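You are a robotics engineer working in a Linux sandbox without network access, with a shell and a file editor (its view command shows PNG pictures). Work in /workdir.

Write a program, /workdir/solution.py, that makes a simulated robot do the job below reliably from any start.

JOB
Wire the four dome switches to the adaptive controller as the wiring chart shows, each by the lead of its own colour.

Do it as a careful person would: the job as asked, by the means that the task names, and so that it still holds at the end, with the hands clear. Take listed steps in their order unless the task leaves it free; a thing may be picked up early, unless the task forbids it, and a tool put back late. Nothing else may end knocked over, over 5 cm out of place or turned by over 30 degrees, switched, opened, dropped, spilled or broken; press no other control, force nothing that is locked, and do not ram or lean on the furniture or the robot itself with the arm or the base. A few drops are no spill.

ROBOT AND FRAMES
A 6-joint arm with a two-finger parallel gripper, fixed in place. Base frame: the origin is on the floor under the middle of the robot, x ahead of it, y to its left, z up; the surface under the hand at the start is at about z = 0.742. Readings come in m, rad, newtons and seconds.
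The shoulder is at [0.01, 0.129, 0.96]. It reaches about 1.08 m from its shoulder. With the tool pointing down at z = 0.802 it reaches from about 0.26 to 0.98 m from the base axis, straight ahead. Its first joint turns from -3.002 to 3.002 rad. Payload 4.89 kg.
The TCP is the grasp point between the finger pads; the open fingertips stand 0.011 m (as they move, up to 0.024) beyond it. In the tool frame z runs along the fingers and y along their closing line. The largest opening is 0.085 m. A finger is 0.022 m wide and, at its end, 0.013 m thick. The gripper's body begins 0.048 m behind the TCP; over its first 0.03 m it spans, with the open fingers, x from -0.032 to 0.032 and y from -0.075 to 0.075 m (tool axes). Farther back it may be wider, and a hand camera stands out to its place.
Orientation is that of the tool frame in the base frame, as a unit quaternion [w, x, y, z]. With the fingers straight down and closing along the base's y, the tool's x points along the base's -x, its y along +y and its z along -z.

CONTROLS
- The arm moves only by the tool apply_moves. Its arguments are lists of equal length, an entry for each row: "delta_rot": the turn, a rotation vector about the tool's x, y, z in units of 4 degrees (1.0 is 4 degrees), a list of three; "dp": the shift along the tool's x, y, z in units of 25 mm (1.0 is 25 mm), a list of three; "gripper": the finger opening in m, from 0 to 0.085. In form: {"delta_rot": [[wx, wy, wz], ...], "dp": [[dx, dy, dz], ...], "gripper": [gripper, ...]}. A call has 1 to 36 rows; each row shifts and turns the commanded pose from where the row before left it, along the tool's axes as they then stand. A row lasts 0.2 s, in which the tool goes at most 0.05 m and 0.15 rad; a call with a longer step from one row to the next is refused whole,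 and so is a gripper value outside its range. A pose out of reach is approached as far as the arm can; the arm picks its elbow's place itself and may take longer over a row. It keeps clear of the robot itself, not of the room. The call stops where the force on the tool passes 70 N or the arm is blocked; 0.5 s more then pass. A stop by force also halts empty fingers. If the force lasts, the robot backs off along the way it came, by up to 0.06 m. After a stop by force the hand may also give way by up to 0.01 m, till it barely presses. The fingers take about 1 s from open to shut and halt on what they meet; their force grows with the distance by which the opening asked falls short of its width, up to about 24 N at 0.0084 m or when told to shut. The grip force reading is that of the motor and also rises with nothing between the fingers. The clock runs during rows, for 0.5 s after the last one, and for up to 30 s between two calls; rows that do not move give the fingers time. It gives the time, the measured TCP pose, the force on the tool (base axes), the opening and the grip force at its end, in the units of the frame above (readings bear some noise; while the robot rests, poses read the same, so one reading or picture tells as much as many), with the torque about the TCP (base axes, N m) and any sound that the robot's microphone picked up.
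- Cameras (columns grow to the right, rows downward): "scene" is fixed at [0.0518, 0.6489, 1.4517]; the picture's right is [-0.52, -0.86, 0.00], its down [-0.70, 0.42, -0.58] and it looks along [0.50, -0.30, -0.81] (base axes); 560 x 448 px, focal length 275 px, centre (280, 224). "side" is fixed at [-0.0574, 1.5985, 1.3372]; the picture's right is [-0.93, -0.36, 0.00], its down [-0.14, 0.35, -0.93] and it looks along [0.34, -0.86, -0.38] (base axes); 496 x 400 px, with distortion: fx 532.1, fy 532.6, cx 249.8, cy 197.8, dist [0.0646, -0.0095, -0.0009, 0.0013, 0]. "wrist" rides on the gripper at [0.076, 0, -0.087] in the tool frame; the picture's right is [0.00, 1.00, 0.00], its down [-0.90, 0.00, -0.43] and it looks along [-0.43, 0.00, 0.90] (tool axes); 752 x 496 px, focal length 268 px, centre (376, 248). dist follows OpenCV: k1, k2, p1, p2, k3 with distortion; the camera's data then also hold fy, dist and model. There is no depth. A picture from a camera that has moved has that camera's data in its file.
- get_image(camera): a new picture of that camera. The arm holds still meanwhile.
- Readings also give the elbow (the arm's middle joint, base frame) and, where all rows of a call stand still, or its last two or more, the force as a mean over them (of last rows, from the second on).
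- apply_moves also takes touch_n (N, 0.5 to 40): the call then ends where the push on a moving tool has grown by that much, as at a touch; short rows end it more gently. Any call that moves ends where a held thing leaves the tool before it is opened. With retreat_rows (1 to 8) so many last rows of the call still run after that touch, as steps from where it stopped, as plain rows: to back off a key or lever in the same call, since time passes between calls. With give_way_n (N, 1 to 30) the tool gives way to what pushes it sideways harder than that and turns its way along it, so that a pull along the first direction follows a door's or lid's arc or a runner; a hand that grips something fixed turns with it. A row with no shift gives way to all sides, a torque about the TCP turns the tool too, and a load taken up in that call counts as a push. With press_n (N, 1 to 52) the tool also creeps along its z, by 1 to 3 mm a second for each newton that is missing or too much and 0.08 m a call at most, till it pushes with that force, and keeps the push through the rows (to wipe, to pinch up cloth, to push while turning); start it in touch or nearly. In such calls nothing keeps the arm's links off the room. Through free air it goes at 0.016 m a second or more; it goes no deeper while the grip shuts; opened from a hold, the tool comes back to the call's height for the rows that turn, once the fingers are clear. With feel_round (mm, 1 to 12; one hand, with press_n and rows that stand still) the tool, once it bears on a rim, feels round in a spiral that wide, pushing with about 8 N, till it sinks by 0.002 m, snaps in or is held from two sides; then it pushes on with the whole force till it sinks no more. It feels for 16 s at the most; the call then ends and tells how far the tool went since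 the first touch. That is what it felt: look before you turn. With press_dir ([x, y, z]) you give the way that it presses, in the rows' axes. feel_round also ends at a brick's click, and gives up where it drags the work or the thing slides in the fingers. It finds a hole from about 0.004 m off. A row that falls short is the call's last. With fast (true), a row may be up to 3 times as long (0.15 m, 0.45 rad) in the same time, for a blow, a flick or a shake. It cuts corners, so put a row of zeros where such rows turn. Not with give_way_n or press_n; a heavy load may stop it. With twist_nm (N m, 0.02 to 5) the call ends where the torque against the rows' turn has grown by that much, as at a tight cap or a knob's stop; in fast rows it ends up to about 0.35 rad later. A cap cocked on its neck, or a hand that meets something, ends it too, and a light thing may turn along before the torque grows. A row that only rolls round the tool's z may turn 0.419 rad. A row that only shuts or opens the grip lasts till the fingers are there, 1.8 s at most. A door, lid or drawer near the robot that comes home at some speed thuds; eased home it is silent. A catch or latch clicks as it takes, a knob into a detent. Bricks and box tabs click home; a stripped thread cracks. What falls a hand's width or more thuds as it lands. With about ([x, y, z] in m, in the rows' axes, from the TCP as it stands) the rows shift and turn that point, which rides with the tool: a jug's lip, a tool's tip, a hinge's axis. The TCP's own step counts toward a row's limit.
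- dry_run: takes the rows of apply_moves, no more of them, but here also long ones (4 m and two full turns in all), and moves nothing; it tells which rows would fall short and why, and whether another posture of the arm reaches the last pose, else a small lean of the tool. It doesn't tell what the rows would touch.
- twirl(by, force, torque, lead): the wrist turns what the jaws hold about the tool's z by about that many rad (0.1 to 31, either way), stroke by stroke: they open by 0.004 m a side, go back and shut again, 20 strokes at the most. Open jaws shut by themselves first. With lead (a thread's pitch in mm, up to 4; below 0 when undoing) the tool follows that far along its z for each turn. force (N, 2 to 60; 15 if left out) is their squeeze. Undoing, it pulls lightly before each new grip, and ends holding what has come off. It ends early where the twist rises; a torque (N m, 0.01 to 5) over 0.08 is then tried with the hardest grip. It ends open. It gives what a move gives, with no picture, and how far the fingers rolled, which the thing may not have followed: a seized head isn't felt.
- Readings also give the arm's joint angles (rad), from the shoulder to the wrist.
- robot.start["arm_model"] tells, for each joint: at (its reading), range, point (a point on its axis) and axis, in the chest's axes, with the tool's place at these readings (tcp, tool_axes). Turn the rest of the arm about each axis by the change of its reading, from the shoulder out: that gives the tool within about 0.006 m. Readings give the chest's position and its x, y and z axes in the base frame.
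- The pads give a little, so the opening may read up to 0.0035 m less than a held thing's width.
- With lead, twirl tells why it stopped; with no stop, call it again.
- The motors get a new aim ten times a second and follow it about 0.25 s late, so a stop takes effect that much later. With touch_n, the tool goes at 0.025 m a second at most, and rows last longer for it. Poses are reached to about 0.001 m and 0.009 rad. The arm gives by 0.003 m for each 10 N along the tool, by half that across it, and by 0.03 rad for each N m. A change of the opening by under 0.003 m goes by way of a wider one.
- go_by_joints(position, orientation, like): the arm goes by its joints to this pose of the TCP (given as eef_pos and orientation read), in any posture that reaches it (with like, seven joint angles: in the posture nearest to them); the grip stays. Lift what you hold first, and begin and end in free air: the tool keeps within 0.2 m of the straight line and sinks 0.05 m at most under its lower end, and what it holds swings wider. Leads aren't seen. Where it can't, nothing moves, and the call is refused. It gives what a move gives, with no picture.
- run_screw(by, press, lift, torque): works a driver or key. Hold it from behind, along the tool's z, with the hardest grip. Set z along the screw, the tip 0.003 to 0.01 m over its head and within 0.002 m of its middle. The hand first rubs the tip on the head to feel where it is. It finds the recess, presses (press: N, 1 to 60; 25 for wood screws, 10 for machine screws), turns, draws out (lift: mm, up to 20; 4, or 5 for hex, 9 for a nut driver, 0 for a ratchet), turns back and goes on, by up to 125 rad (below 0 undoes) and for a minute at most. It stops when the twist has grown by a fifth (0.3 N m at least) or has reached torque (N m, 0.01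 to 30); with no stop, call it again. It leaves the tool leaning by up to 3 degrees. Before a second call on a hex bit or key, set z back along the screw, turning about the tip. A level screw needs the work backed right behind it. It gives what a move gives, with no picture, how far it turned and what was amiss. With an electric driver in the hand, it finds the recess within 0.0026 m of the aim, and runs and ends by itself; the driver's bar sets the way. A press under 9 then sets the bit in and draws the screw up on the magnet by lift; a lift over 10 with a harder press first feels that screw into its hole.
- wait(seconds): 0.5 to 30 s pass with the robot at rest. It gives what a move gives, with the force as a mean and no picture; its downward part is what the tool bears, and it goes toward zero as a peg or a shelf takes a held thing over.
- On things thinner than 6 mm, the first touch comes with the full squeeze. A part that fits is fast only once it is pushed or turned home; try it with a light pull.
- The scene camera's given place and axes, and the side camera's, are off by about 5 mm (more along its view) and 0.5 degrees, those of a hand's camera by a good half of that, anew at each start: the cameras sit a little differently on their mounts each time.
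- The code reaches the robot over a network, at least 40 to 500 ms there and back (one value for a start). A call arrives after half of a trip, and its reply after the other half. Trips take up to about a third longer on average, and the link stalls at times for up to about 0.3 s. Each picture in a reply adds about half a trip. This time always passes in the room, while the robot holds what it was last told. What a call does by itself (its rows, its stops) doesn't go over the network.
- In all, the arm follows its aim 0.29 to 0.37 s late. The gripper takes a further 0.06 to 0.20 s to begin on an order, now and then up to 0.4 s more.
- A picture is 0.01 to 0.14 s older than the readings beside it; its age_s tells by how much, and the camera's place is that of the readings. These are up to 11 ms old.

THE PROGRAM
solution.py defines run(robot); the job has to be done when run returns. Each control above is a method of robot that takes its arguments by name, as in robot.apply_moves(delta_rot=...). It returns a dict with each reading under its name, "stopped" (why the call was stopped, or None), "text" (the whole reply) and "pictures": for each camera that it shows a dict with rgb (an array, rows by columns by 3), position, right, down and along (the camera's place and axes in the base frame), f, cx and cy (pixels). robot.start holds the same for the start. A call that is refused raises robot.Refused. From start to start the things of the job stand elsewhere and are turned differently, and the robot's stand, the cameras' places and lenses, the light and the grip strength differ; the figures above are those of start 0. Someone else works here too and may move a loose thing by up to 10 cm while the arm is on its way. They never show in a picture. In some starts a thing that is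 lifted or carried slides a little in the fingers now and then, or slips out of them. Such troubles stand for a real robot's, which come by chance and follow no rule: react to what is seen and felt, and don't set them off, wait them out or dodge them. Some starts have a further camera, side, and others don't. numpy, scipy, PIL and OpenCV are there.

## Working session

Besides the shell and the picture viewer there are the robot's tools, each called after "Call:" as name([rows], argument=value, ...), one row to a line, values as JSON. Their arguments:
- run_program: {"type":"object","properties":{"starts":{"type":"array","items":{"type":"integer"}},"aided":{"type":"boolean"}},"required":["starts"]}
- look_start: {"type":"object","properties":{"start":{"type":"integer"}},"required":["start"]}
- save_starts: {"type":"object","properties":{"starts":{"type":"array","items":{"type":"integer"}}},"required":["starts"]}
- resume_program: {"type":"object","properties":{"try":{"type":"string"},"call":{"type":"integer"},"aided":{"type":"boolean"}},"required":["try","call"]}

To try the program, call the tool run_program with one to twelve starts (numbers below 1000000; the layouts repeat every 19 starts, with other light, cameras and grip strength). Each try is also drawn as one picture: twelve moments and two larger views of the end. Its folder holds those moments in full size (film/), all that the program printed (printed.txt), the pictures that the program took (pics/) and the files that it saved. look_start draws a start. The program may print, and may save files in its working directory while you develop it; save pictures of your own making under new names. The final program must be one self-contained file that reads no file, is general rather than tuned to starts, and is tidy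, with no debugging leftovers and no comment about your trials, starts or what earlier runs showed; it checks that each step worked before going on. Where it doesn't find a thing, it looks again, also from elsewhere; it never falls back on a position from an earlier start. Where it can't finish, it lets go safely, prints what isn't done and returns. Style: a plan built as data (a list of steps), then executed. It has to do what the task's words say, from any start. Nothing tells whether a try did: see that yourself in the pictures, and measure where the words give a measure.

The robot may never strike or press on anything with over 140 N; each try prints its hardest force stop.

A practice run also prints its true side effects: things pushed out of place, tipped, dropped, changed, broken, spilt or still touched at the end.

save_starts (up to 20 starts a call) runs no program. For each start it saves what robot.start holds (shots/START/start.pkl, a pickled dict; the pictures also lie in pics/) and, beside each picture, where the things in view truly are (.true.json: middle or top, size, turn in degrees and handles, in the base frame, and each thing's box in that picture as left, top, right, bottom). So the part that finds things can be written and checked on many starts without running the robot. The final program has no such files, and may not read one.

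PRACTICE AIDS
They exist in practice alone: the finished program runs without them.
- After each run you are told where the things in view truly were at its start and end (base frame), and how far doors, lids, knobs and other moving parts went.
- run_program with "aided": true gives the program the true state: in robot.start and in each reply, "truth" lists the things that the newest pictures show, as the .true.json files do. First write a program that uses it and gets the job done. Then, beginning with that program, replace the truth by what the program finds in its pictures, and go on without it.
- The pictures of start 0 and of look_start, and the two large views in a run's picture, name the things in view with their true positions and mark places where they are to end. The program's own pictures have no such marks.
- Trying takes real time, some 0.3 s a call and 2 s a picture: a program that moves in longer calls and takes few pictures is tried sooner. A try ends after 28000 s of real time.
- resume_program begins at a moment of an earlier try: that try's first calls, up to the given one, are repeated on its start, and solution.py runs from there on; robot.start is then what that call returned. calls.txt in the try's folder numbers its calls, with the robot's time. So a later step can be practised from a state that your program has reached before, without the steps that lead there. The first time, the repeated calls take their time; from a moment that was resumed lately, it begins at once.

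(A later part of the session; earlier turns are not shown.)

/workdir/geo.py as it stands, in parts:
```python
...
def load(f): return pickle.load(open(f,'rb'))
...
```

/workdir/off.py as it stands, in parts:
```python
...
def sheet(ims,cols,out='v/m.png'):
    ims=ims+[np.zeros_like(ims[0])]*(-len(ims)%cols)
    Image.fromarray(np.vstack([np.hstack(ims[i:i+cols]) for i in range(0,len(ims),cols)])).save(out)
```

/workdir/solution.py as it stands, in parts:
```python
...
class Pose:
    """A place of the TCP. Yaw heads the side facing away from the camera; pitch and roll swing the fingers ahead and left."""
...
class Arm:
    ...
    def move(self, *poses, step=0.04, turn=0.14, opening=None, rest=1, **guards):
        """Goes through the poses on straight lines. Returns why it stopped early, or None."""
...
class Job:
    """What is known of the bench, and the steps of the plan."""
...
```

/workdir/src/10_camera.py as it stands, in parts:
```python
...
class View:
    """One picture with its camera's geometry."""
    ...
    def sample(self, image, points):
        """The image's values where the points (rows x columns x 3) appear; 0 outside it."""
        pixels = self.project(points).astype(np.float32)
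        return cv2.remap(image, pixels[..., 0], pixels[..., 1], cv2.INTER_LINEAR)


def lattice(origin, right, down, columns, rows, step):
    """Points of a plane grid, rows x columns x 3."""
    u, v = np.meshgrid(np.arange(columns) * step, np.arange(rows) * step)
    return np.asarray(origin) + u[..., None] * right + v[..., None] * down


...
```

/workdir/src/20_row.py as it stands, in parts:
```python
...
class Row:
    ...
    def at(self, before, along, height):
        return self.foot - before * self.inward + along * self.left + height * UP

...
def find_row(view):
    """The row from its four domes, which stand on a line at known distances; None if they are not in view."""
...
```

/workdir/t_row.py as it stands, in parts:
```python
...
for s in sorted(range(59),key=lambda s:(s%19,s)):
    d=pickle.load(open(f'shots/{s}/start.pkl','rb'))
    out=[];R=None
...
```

```bash
cd /workdir && cat ov.py sum.py off.py mont.py; ls runs; python3 sum.py 013_start12 | head -120
```

```text
exec(open('off.py').read())
# ov.py run cols [first last]: the overview pictures of a run, cropped
run=sys.argv[1]; cols=int(sys.argv[2]); lo,hi=(int(sys.argv[3]),int(sys.argv[4])) if len(sys.argv)>3 else (0,9999)
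ims=[]
for n in pics(run):
    if not lo<=n<=hi: continue
    P=pickle.load(open(f'runs/{run}/p{n:03d}.pkl','rb'))
    if P['row'] is None or abs(P['pose'][1][1]-LEAD_VIEWS[0][4])>0.02 or P['pose'][0][2]<0.95: continue
    im=np.ascontiguousarray(P['rgb'][70:320,110:610]); cv2.putText(im,str(n),(3,15),0,0.55,(255,0,255),2); ims.append(im)
sheet(ims,cols)
import sys,glob,re
for d in sorted(glob.glob(f'runs/{sys.argv[1]}*')):
    print('==',d)
    for l in open(d+'/log.txt'):
        if not l.startswith('  #') and (len(sys.argv)<3 or re.search(sys.argv[2],l)): print(re.sub(r'np\.\w+\(([^)]*)\)',r'\1',l.strip())[:230])
import pickle,glob,re,sys
exec(''.join(open(f).read() for f in sorted(glob.glob('src/*.py'))))
from PIL import Image
log=print
def get(run,n):
    P=pickle.load(open(f'runs/{run}/p{n:03d}.pkl','rb')); v=View(P,P['mount'],P['gain']); v.P=P
    v.row=Row(*P['row']) if P['row'] else None
    return v
def pics(run): return sorted(int(f[-7:-4]) for f in glob.glob(f'runs/{run}/p[0-9]*.pkl'))
def getm(run,n):
    v=get(run,n); v.shown,v.hidden=lead_masks(v,v.row,v.P['tapes']); return v
def draw(v,plugs,half=45,sc=3,at=None):
    u=np.int32(v.project(plugs[0].middle) if at is None else at); im=np.pad(np.clip(v.rgb,0,255).astype(np.uint8),((200,200),(200,200),(0,0)))
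    u=np.clip(u,-100,[850,590])
    im=cv2.resize(np.ascontiguousarray(im[u[1]-half+200:u[1]+half+200,u[0]-half+200:u[0]+half+200]),None,fx=sc,fy=sc,interpolation=cv2.INTER_CUBIC)
    for p in plugs:
        for part in (BODY_SHAPE,NECK_SHAPE,cone((BODY_HALF,.00175),(PIN_TIP,.00175))):
            q=(v.project(p.place(part))-u+half+0.5)*sc-0.5
            cv2.polylines(im,[np.int32(cv2.convexHull(np.float32(q))*16)],True,(255,0,255),1,cv2.LINE_AA,4)
    return im
def sheet(ims,cols,out='v/m.png'):
    ims=ims+[np.zeros_like(ims[0])]*(-len(ims)%cols)
    Image.fromarray(np.vstack([np.hstack(ims[i:i+cols]) for i in range(0,len(ims),cols)])).save(out)
import sys,pickle,numpy as np,cv2
from PIL import Image
# mont.py out cols scale [x0,y0,x1,y1] files...
out,cols,sc=sys.argv[1],int(sys.argv[2]),float(sys.argv[3]); fs=sys.argv[4:]; crop=None
if fs[0].count(',')==3: crop=[int(v) for v in fs[0].split(',')]; fs=fs[1:]
ims=[]
for f in fs:
    im=pickle.load(open(f,'rb'))['rgb'] if f.endswith('pkl') else np.array(Image.open(f).convert('RGB'))
    if crop: im=im[crop[1]:crop[3],crop[0]:crop[2]]
    im=cv2.resize(np.ascontiguousarray(im),None,fx=sc,fy=sc,interpolation=cv2.INTER_CUBIC if sc>1 else cv2.INTER_AREA)
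    cv2.putText(im,f.split('/')[-1][:-4],(3,13),0,0.45,(255,0,255),1)
    ims.append(im)
W=max(i.shape[1] for i in ims);H=max(i.shape[0] for i in ims)
M=np.zeros((H*((len(ims)+cols-1)//cols),W*cols,3),np.uint8)
for j,i in enumerate(ims): M[(j//cols)*H:(j//cols)*H+i.shape[0],(j%cols)*W:(j%cols)*W+i.shape[1]]=i
Image.fromarray(M).save(out)
002_start0
003_start0
004_start0
005_start0
006_start0
007_start0
010_start3
010_start30
010_start6
010_start7
011_start1
011_start12
011_start7
011_start8
012_start2
012_start3
013_start0
013_start12
013_start6
013_start7
== runs/013_start12
jacks [5 5 5 5 7 8 8 8 7] 0.16 [ 0.0018 -0.0024 -0.0004 -0.0017 -0.005   0.002 ] [0.5246 0.6247 0.7421] 0.0018
chart [4 0 2 1] [0.94 0.98 0.94 0.98] [ 0.14  0.22 -0.02  0.21]
survey {'red': [(119, 271, 1.6, 0.81), (147, -119, -1.7, 0.78)], 'yellow': [(42, -186, -1.4, 0.82), (74, 194, 1.7, 0.64)], 'green': [(213, -111, -1.7, 0.84), (184, 278, 1.6, 0.81)], 'blue': [(50, 112, 1.4, 0.82), (49, -269, -1.4, 
examine 35 yellow False [0.4818 0.4418 0.7508] [-1.43 -0.12 -0.15  0.98]
room 0 True (0.0328, -0.177) []
examine 46 blue False [0.4732 0.7361 0.7486] [ 1.37 -0.05 -0.05  0.97]
room 0 True (0.0404, 0.106) [(0.101, 53), (0.095, 74), (0.059, 108), (0.053, 112)]
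survey {'red': [(146, -118, -1.6, 0.78), (119, 273, 1.6, 0.74)], 'yellow': [(109, -185, -1.6, 0.86), (80, 194, 1.2, 0.7)], 'green': [(212, -108, -1.6, 0.85), (184, 274, 1.6, 0.82)], 'blue': [(88, -252, -1.0, 0.77), (102, 126, 1.6,
survey {'red': [(147, -119, -1.7, 0.8), (119, 269, 1.6, 0.79)], 'yellow': [(109, -187, -1.6, 0.78), (80, 192, 1.2, 0.62)], 'green': [(213, -109, -1.7, 0.86), (185, 277, 1.6, 0.81)], 'blue': [(102, 124, 1.6, 0.81), (88, -252, -1.0,
STEP yellow 4
survey {'yellow': [(109, -187, -1.6, 0.75), (80, 192, 1.2, 0.61)]}
examine 65 yellow False [0.4153 0.4397 0.7499] [-1.63 -0.04 -0.31  1.  ]
grasp (0.0, 0.024, 4.0, -0.0, 0.7708, 0.0)
in hand 74 [-1.6  1.2 -0. ] 0.98 0.0122 [ 0.4 -0.  20.7] -0.05
in hand 76 [-1.1  0.1 -0. ] 0.86 0.0122 [ 0.4 -0.  20.7] -0.05
push 0.0 0.0 14 12.6 ['heard: snap']
gap 86 yellow 4 -3.7 0.89
STEP yellow 0
survey {'yellow': [(68, 184, 0.9, 0.78)]}
examine 92 yellow False [0.4549 0.8076 0.75  ] [ 0.9   0.14 -0.09  0.97]
grasp (0.0, 0.024, 0.0, 0.0, 0.769, 0.0)
in hand 101 [-1.2 -1.  -0. ] 0.99 0.0118 [ 1.4 -0.  18.3] 0.14
in hand 103 [-0.  -0.4 -0. ] 0.98 0.0118 [ 1.4 -0.  18.3] 0.14
push 0.0 0.0 14 1.4 []
push 0.0022 0.0 14 3.3 []
push -0.0022 0.0 14 -0.0 []
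push 0.0 0.002 14 0.2 []
push 0.0 -0.002 14 0.1 []
push 0.0044 0.0 14 9.5 []
push 0.0044 0.0 22 12.3 ['heard: snap']
gap 139 yellow 0 1.0 0.9
STEP blue 2
survey {'blue': [(87, -255, -1.0, 0.71), (93, 127, 1.8, 0.71)]}
examine 149 blue False [0.4357 0.3752 0.748 ] [-1.02  0.    0.06  0.98]
grasp (0.0, 0.024, 0.0, 0.0, 0.767, 0.0)
in hand 158 [0.3 0.6 0. ] 1.0 0.0119 [-2.1 -0.  20.6] 0.01
in hand 160 [ 0.6 -0.4  0. ] 0.93 0.0119 [-2.1 -0.  20.6] 0.01
push 0.0 0.0 14 14.0 ['heard: snap']
gap 170 blue 2 0.2 0.87
STEP blue 5
survey {'blue': [(90, 134, 1.6, 0.7)]}
examine 180 blue False [0.4336 0.7574 0.7495] [ 1.6  -0.16 -0.03  0.99]
grasp (0.004, 0.024, 65.8, 0.0, 0.7685, 0.0)
room 0 False False [(0.071, 47), (0.004, 66), (0.004, 67), (0.0, 69)]
TROUBLE the fingers came down on something
survey {'blue': [(239, -361, -1.3, 0.55)]}
TROUBLE no blue plug shows clearly where one was seen
survey {'blue': [(91, 133, 1.7, 0.64)]}
examine 201 blue False [0.4339 0.7577 0.7491] [ 1.61 -0.16 -0.    1.  ]
grasp (0.004, 0.024, 59.8, 0.0, 0.7681, 0.0)
room 1 False False [(0.004, 60), (0.004, 61), (0.071, 61), (0.0, 62)]
survey {'blue': [(124, 42, 1.2, 0.68)]}
examine 218 blue False [0.4007 0.6644 0.7532] [ 1.22 -0.25 -0.14  0.98]
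grasp (0.0, 0.024, 12.6, 0.0, 0.7722, 0.036)
in hand 227 [ 7.2 -0.   0. ] 1.0 0.012 [-1.8 -0.  16.8] -0.24
in hand 229 [ 8.3 -0.1  0. ] 0.99 0.0119 [-1.8 -0.  16.8] -0.24
push 0.0 0.0 14 8.3 []
push 0.0 0.0 22 12.1 []
gap 240 blue 5 -5.6 0.76
STEP red 1
survey {'red': [(147, -121, -1.6, 0.81), (119, 269, 1.6, 0.75)]}
examine 246 red False [0.4057 0.8918 0.748 ] [ 1.48  0.   -0.1   0.96]
grasp (0.0, 0.024, 1.0, 0.2, 0.7687, 0.0)
in hand 255 [-0.4 -1.  -0. ] 1.0 0.012 [ 1.  -0.  21.2] -0.2
in hand 257 [ 0.6 -0.5  0. ] 1.0 0.012 [ 1.  -0.  21.2] -0.2
push 0.0 0.0 14 14.5 ['heard: snap']
gap 267 red 1 -0.0 0.84
STEP red 8
survey {'red': [(147, -113, -1.6, 0.81)]}
examine 273 red False [0.3778 0.5131 0.748 ] [-1.59  0.    0.08  0.99]
grasp (0.0, 0.024, 7.4, -0.0, 0.7708, 0.024)
in hand 282 [-0.4  1.3  0. ] 0.97 0.0119 [ 0.5  0.  22.9] 0.0
in hand 284 [ 0.4 -0.5  0. ] 0.99 0.0119 [ 0.5  0.  22.9] 0.0
push 0.0 0.0 14 -0.5 []
push 0.0022 0.0 14 13.6 ['heard: snap']
gap 300 red 8 -3.2 0.95
STEP green 6
survey {'green': [(212, -110, -1.7, 0.83), (184, 278, 1.6, 0.81)]}
examine 306 green False [0.3404 0.899  0.748 ] [ 1.48  0.   -0.08  0.97]
grasp (0.0, 0.024, 1.0, 0.2, 0.7687, 0.0)
in hand 315 [-0.3 -0.7 -0. ] 0.98 0.0122 [ 2.2  0.  20.3] -0.2
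in hand 317 [ 1.4 -0.2 -0. ] 1.0 0.0122 [ 2.2  0.  20.3] -0.2
push 0.0 0.0 14 14.0 ['heard: snap']
gap 326 green 6 -0.3 0.91
STEP green 3
survey {'green': [(214, -108, -1.4, 0.86)]}
examine 332 green False [0.3105 0.5179 0.748 ] [-1.42  0.    0.08  0.95]
grasp (0.0, 0.024, 0.0, -0.0, 0.767, 0.0)
in hand 341 [ 0.3  1.1 -0. ] 1.0 0.0118 [ 1.2  0.  18.3] 0.0
in hand 343 [ 0.9  0.1 -0. ] 0.93 0.0118 [ 1.2  0.  18.3] 0.0
push 0.0 0.0 14 14.4 ['heard: snap']
gap 353 green 3 -0.2 0.86
END {4: 'yellow', 0: 'yellow', 2: 'blue', 5: 'blue', 1: 'red', 8: 'red', 6: 'green', 3: 'green'}
```

```bash
cd /workdir && python3 ov.py 013_start12 4 && ls runs/013_start12 | head -20; ls shots | head; ls shots/0 shots/0/pics
```

```text
calls.txt
film
film.png
log.txt
p002.pkl
p004.pkl
p006.pkl
p009.pkl
p012.pkl
p015.pkl
p018.pkl
p021.pkl
p024.pkl
p027.pkl
p029.pkl
p031.pkl
p033.pkl
p035.pkl
p044.pkl
p046.pkl
0
1
10
11
12
13
14
15
16
17
shots/0:
pics
start.pkl

shots/0/pics:
000_scene.json
000_scene.png
000_scene.true.json
000_side.json
000_side.png
000_side.true.json
000_wrist.json
000_wrist.png
000_wrist.true.json
```

View /workdir/v/m.png

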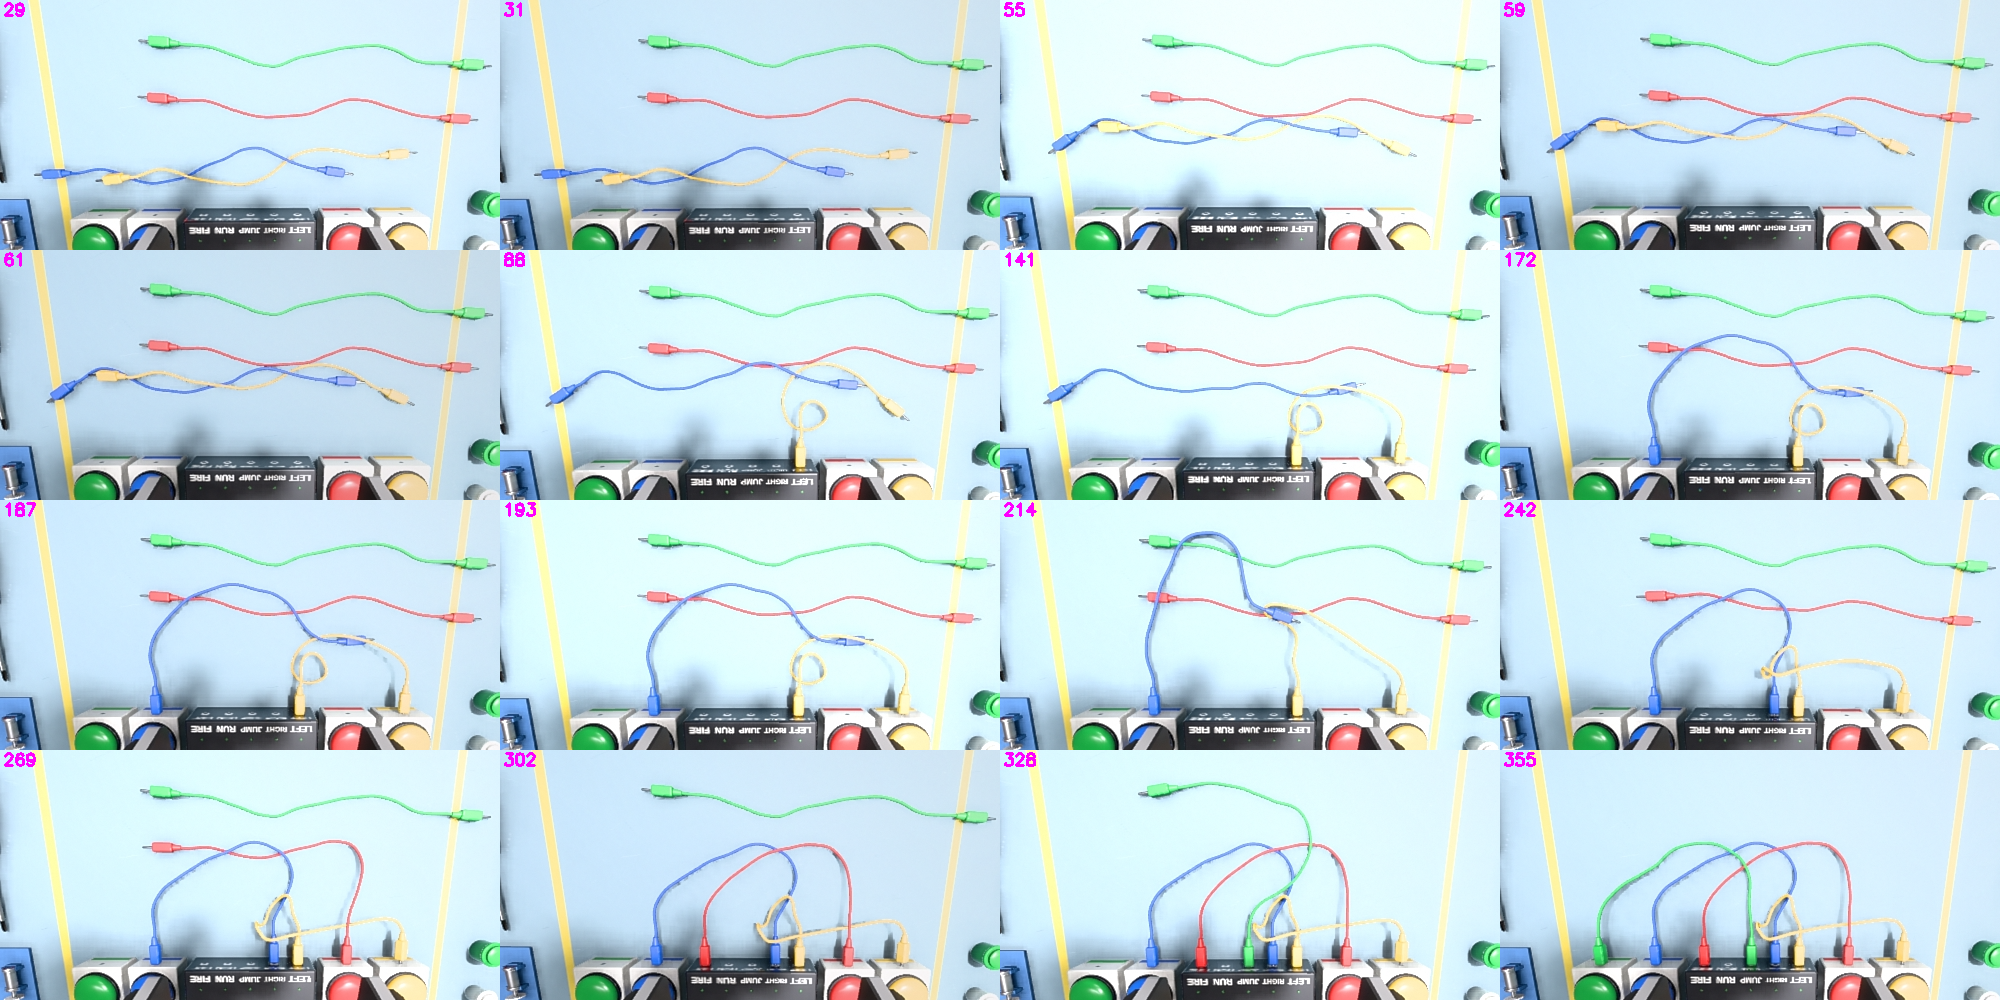

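```bash
cd /workdir && cat > lay.py <<'E'
exec(open('off.py').read())
import json
ims=[]
for s in range(19):
    S=pickle.load(open(f'shots/{s}/start.pkl','rb')); v=View(S['pictures']['scene']); row=find_row(View(S['pictures']['wrist'])) or find_row(v)
    pts=lattice(row.at(-0.05,0.4,0.004),-row.left,-row.inward,500,230,0.0016)
    im=np.clip(v.sample(v.rgb,pts),0,255).astype(np.uint8); cv2.putText(im,f"{s} {row.foot[0]:.2f} {row.foot[1]:.2f}",(3,15),0,0.55,(255,0,255),2); ims.append(im)
sheet(ims,4)
E
python3 lay.py
```

```text
(no output)
```

View /workdir/v/m.png

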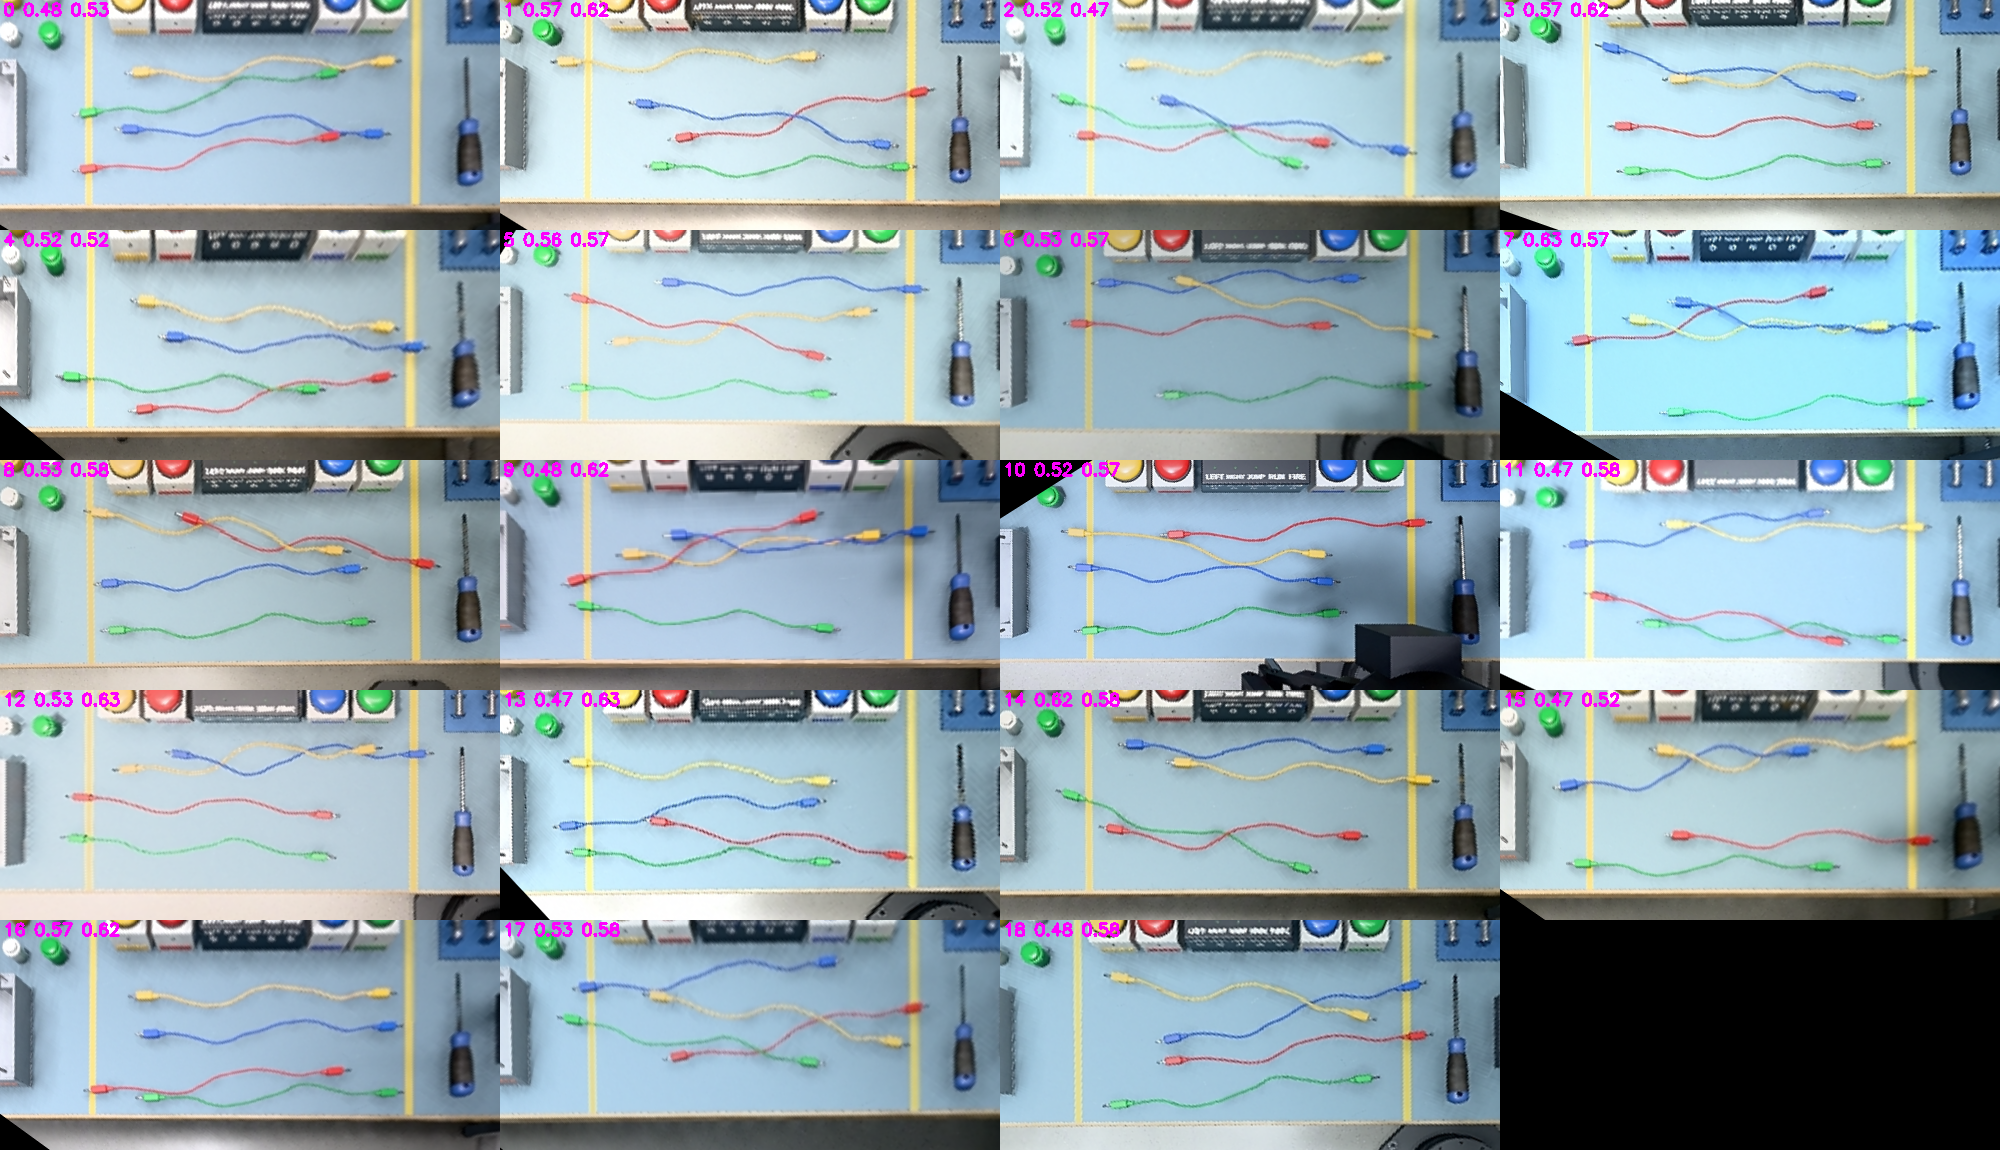

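```bash
cd /workdir && grep -n -B6 -A3 "did not get" runs/013_start6/log.txt | cut -c1-200; python3 - <<'E'
import pickle
S=pickle.load(open('shots/6/start.pkl','rb')); print(S['arm_model']); print(S.keys())
E
head -5 runs/013_start6/calls.txt; sed -n 36,44p runs/013_start6/calls.txt | cut -c1-300
```

```text
63-  #56 picture
64-  #57 t=143.6 rows=14  p=[0.4926, 0.804, 0.8423] F=[-0.14, 0.04, 0.11] w=0.0847  
65-  #58 picture
66-examine 58 blue False [0.4836 0.7907 0.748 ] [1.16 0.   0.02 0.99]
67-room 0 True (np.float64(0.0282), np.float64(0.21)) [(np.float64(0.047), 11), (np.float64(0.053), 12), (np.float64(0.059), 13), (np.float64(0.065), 14)]
68-  #59 t=147.4 rows=19  p=[0.4917, 0.7996, 0.8403] F=[-0.3, -0.4, 0.9] w=0.0001  
69:TROUBLE the hand did not get to [0.496 0.785 0.837]
70-  #60 t=152.0 rows=17  p=[0.4665, 0.5951, 1.0009] F=[-0.3, -0.31, -0.17] w=0.0854  
71-  #61 picture
72-  #62 t=156.2 rows=6  p=[0.4645, 0.4453, 0.9747] F=[-0.01, -0.79, -0.31] w=0.0854  
--
78-  #67 picture
79-  #68 t=169.4 rows=14  p=[0.486, 0.7919, 0.8431] F=[0.14, 0.11, 0.05] w=0.0854  
80-  #69 picture
81-examine 69 blue False [0.4839 0.7909 0.748 ] [ 1.15  0.   -0.04  0.99]
82-room 1 True (np.float64(0.0279), np.float64(0.211)) [(np.float64(0.041), 11), (np.float64(0.047), 12), (np.float64(0.053), 12), (np.float64(0.059), 13)]
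83-  #70 t=173.4 rows=21  p=[0.4868, 0.7877, 0.8414] F=[0.3, 0.4, 0.6] w=0.0002  
84:TROUBLE the hand did not get to [0.496 0.785 0.837]
85-  #71 t=177.2 rows=14  p=[0.4662, 0.5946, 0.9991] F=[-0.17, -0.27, 0.29] w=0.0849  
86-  #72 picture
87-  #73 t=181.3 rows=6  p=[0.4657, 0.4467, 0.9732] F=[0.22, -0.58, -0.32] w=0.0849  
{'at': [0.90722, 0.01396, 0.0, 1.89595, 1.91009, 1.57132, 0.90583], 'range': [[-2.96706, 2.96706], [-1.65806, 1.95477], [0.0, 0.0], [0.03491, 2.86234], [-1.15192, 4.76475], [-2.96706, 2.96706], [-3.05433, 3.05433]], 'point': [[0.06, 0.0, 0.0], [-0.0487, 0.085, 0.0], [-0.0487, 0.085, 0.0], [0.0581, 0.009, 0.425], [0.2858, 0.3002, 0.2946], [0.1858, 0.3784, 0.2946], [0.2475, 0.4572, 0.1946]], 'axis': [[0.0, 0.0, 1.0], [-0.7878, 0.616, 0.0], [0.0, 0.0, 0.0], [-0.7878, 0.616, 0.0], [0.7878, -0.616, 0.0], [-0.616, -0.7878, -0.0003], [0.0006, -0.0001, -1.0]], 'slides': [False, False, False, False, False, False, False], 'tcp': [0.2475, 0.4572, 0.0526], 'tool_axes': [[-1.0, -0.0013, -0.0006], [-0.0013, 1.0, -0.0001], [0.0006, -0.0001, -1.0]]}
dict_keys(['stopped', 'text', 'clock', 'eef_pos', 'orientation', 'wrist_force', 'wrist_torque', 'gripper_width', 'grip_force', 'joint angles', 'elbow', 'chest position', 'chest axes', 'pictures', 'arm_model'])
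1 4.8 s apply_moves
2 5.3 s get_image
3 8.8 s apply_moves
4 9.4 s get_image
5 12.2 s apply_moves
36 79.7 s apply_moves
37 81.5 s apply_moves
38 83.1 s apply_moves
39 85.8 s apply_moves
40 90.3 s apply_moves
41 92.2 s apply_moves
42 99.2 s apply_moves
43 99.7 s get_image
44 103.9 s apply_moves
```

```bash
cd /workdir && cat > try2.py <<'E'
def run(robot):
    j=Job(robot); arm=j.arm
    print(robot.start["text"])
    goal=Pose(np.array([0.496,0.785,0.837]),np.pi,-0.6)
    o=j.robot.r.apply_moves
    def spy(**k):
        r=o(**k); print(len(k['dp']),r["text"]); return r
    j.robot.r.apply_moves=spy
    arm.move(goal,opening=0.0,rest=2)
    arm.aim=arm.pose
    arm.move(goal,opening=0.0,rest=2)
E
cat src/*.py dev.py try2.py > solution.py; sed -n 55,62p runs/013_start6/calls.txt
```

```text
55 139.0 s apply_moves
56 139.5 s get_image
57 143.6 s apply_moves
58 144.2 s get_image
59 147.4 s apply_moves
60 152.0 s apply_moves
61 152.5 s get_image
62 156.2 s apply_moves
```

Call:
resume_program(try="013_start6", call=58, aided=true)

```text
start 6: the program ran to its end; ended at 143 s after 2 calls; force stops 0; side effects: none; picture: runs/014_start6/film.png
truly, at the start (base frame, m): green lead middle [0.321, 0.508, 0.744]; green plug middle [0.312, 0.702, 0.748], turned -83.0 degrees; green plug middle [0.329, 0.315, 0.748], turned -90.0 degrees; red lead middle [0.425, 0.655, 0.744]; red plug middle [0.426, 0.849, 0.748], turned -101.0 degrees; red plug middle [0.423, 0.461, 0.748], turned -86.0 degrees; blue lead middle [0.495, 0.611, 0.744]; blue plug middle [0.49, 0.805, 0.748], turned -104.0 degrees; blue plug middle [0.498, 0.418, 0.748], turned -75.0 degrees; yellow lead middle [0.453, 0.492, 0.744]; yellow plug middle [0.494, 0.682, 0.748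], turned -103.0 degrees; yellow plug middle [0.411, 0.303, 0.748], turned -68.0 degrees; blue screwdriver middle [0.385, 0.24, 0.757], turned 0.0 degrees; encoder roller middle [0.556, 0.248, 0.76], turned -90.0 degrees
truly, at the end (base frame, m): green lead middle [0.321, 0.508, 0.744]; green plug middle [0.312, 0.702, 0.748], turned -83.0 degrees; green plug middle [0.329, 0.315, 0.748], turned -90.0 degrees; red lead middle [0.404, 0.656, 0.744]; red plug middle [0.426, 0.849, 0.748], turned -118.0 degrees; red plug middle [0.405, 0.461, 0.748], turned -7.0 degrees; blue lead middle [0.434, 0.609, 0.744]; blue plug middle [0.481, 0.789, 0.748], turned -115.0 degrees; blue plug middle [0.419, 0.417, 0.748], turned -18.0 degrees; yellow lead middle [0.412, 0.494, 0.745]; yellow plug middle [0.428, 0.688, 0.748], turned -92.0 degrees; yellow plug middle [0.41, 0.299, 0.748], turned -95.0 degrees; green arcade button middle [0.514, 0.891, 0.759], turned 90.0 degrees; white arcade button middle [0.577, 0.891, 0.759], turned 90.0 degrees; white arcade button middle [0.514, 0.953, 0.759], turned 90.0 degrees; yellow arcade button middle [0.577, 0.953, 0.759], turned 90.0 degrees
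taken
19 clock: 140.6
eef_pos: [0.4917, 0.7993, 0.8404]
orientation: [0.01, 0.797, -0.603, 0.037]
wrist_force: [-0.8, -1.1, 0.5]
wrist_torque: [0.0, 0.01, -0.02]
gripper_width: 0.0002
grip_force: 21.7
joint angles: [0.948, 1.375, 0.0, 0.089, 1.442, 1.644, -0.897]
elbow: [0.2965, 0.3435, 1.0424]
out of reach, approached as far as the arm can: row 4 (row 4: joint 3 at its end (1 is at the shoulder); short by 0.001 m and 0.105 rad)
joints allow a turn about the tool's z of: [3.84, -2.094]
chest position: [-0.0, 0.0001, 0.9599]
chest axes: [[1.0, 0.0, 0.0], [0.0, 1.0, 0.0], [0.0, 0.0, 1.0]]
16 clock: 142.4
eef_pos: [0.4912, 0.7941, 0.8391]
orientation: [0.024, 0.85, -0.522, 0.071]
wrist_force: [0.4, -0.4, -1.1]
wrist_torque: [-0.01, -0.03, -0.01]
gripper_width: 0.0002
grip_force: 22.2
joint angles: [0.963, 1.41, 0.0, 0.023, 1.393, 1.716, -1.072]
elbow: [0.2925, 0.3498, 1.0292]
out of reach, approached as far as the arm can: row 3 (row 3: joint 3 at its end (1 is at the shoulder); short by 0.002 m and 0.052 rad)
joints allow a turn about the tool's z of: [4.014, -1.92]
chest position: [-0.0, 0.0002, 0.9599]
chest axes: [[1.0, 0.0, 0.0], [0.0, 1.0, -0.0001], [0.0, 0.0001, 1.0]]
```

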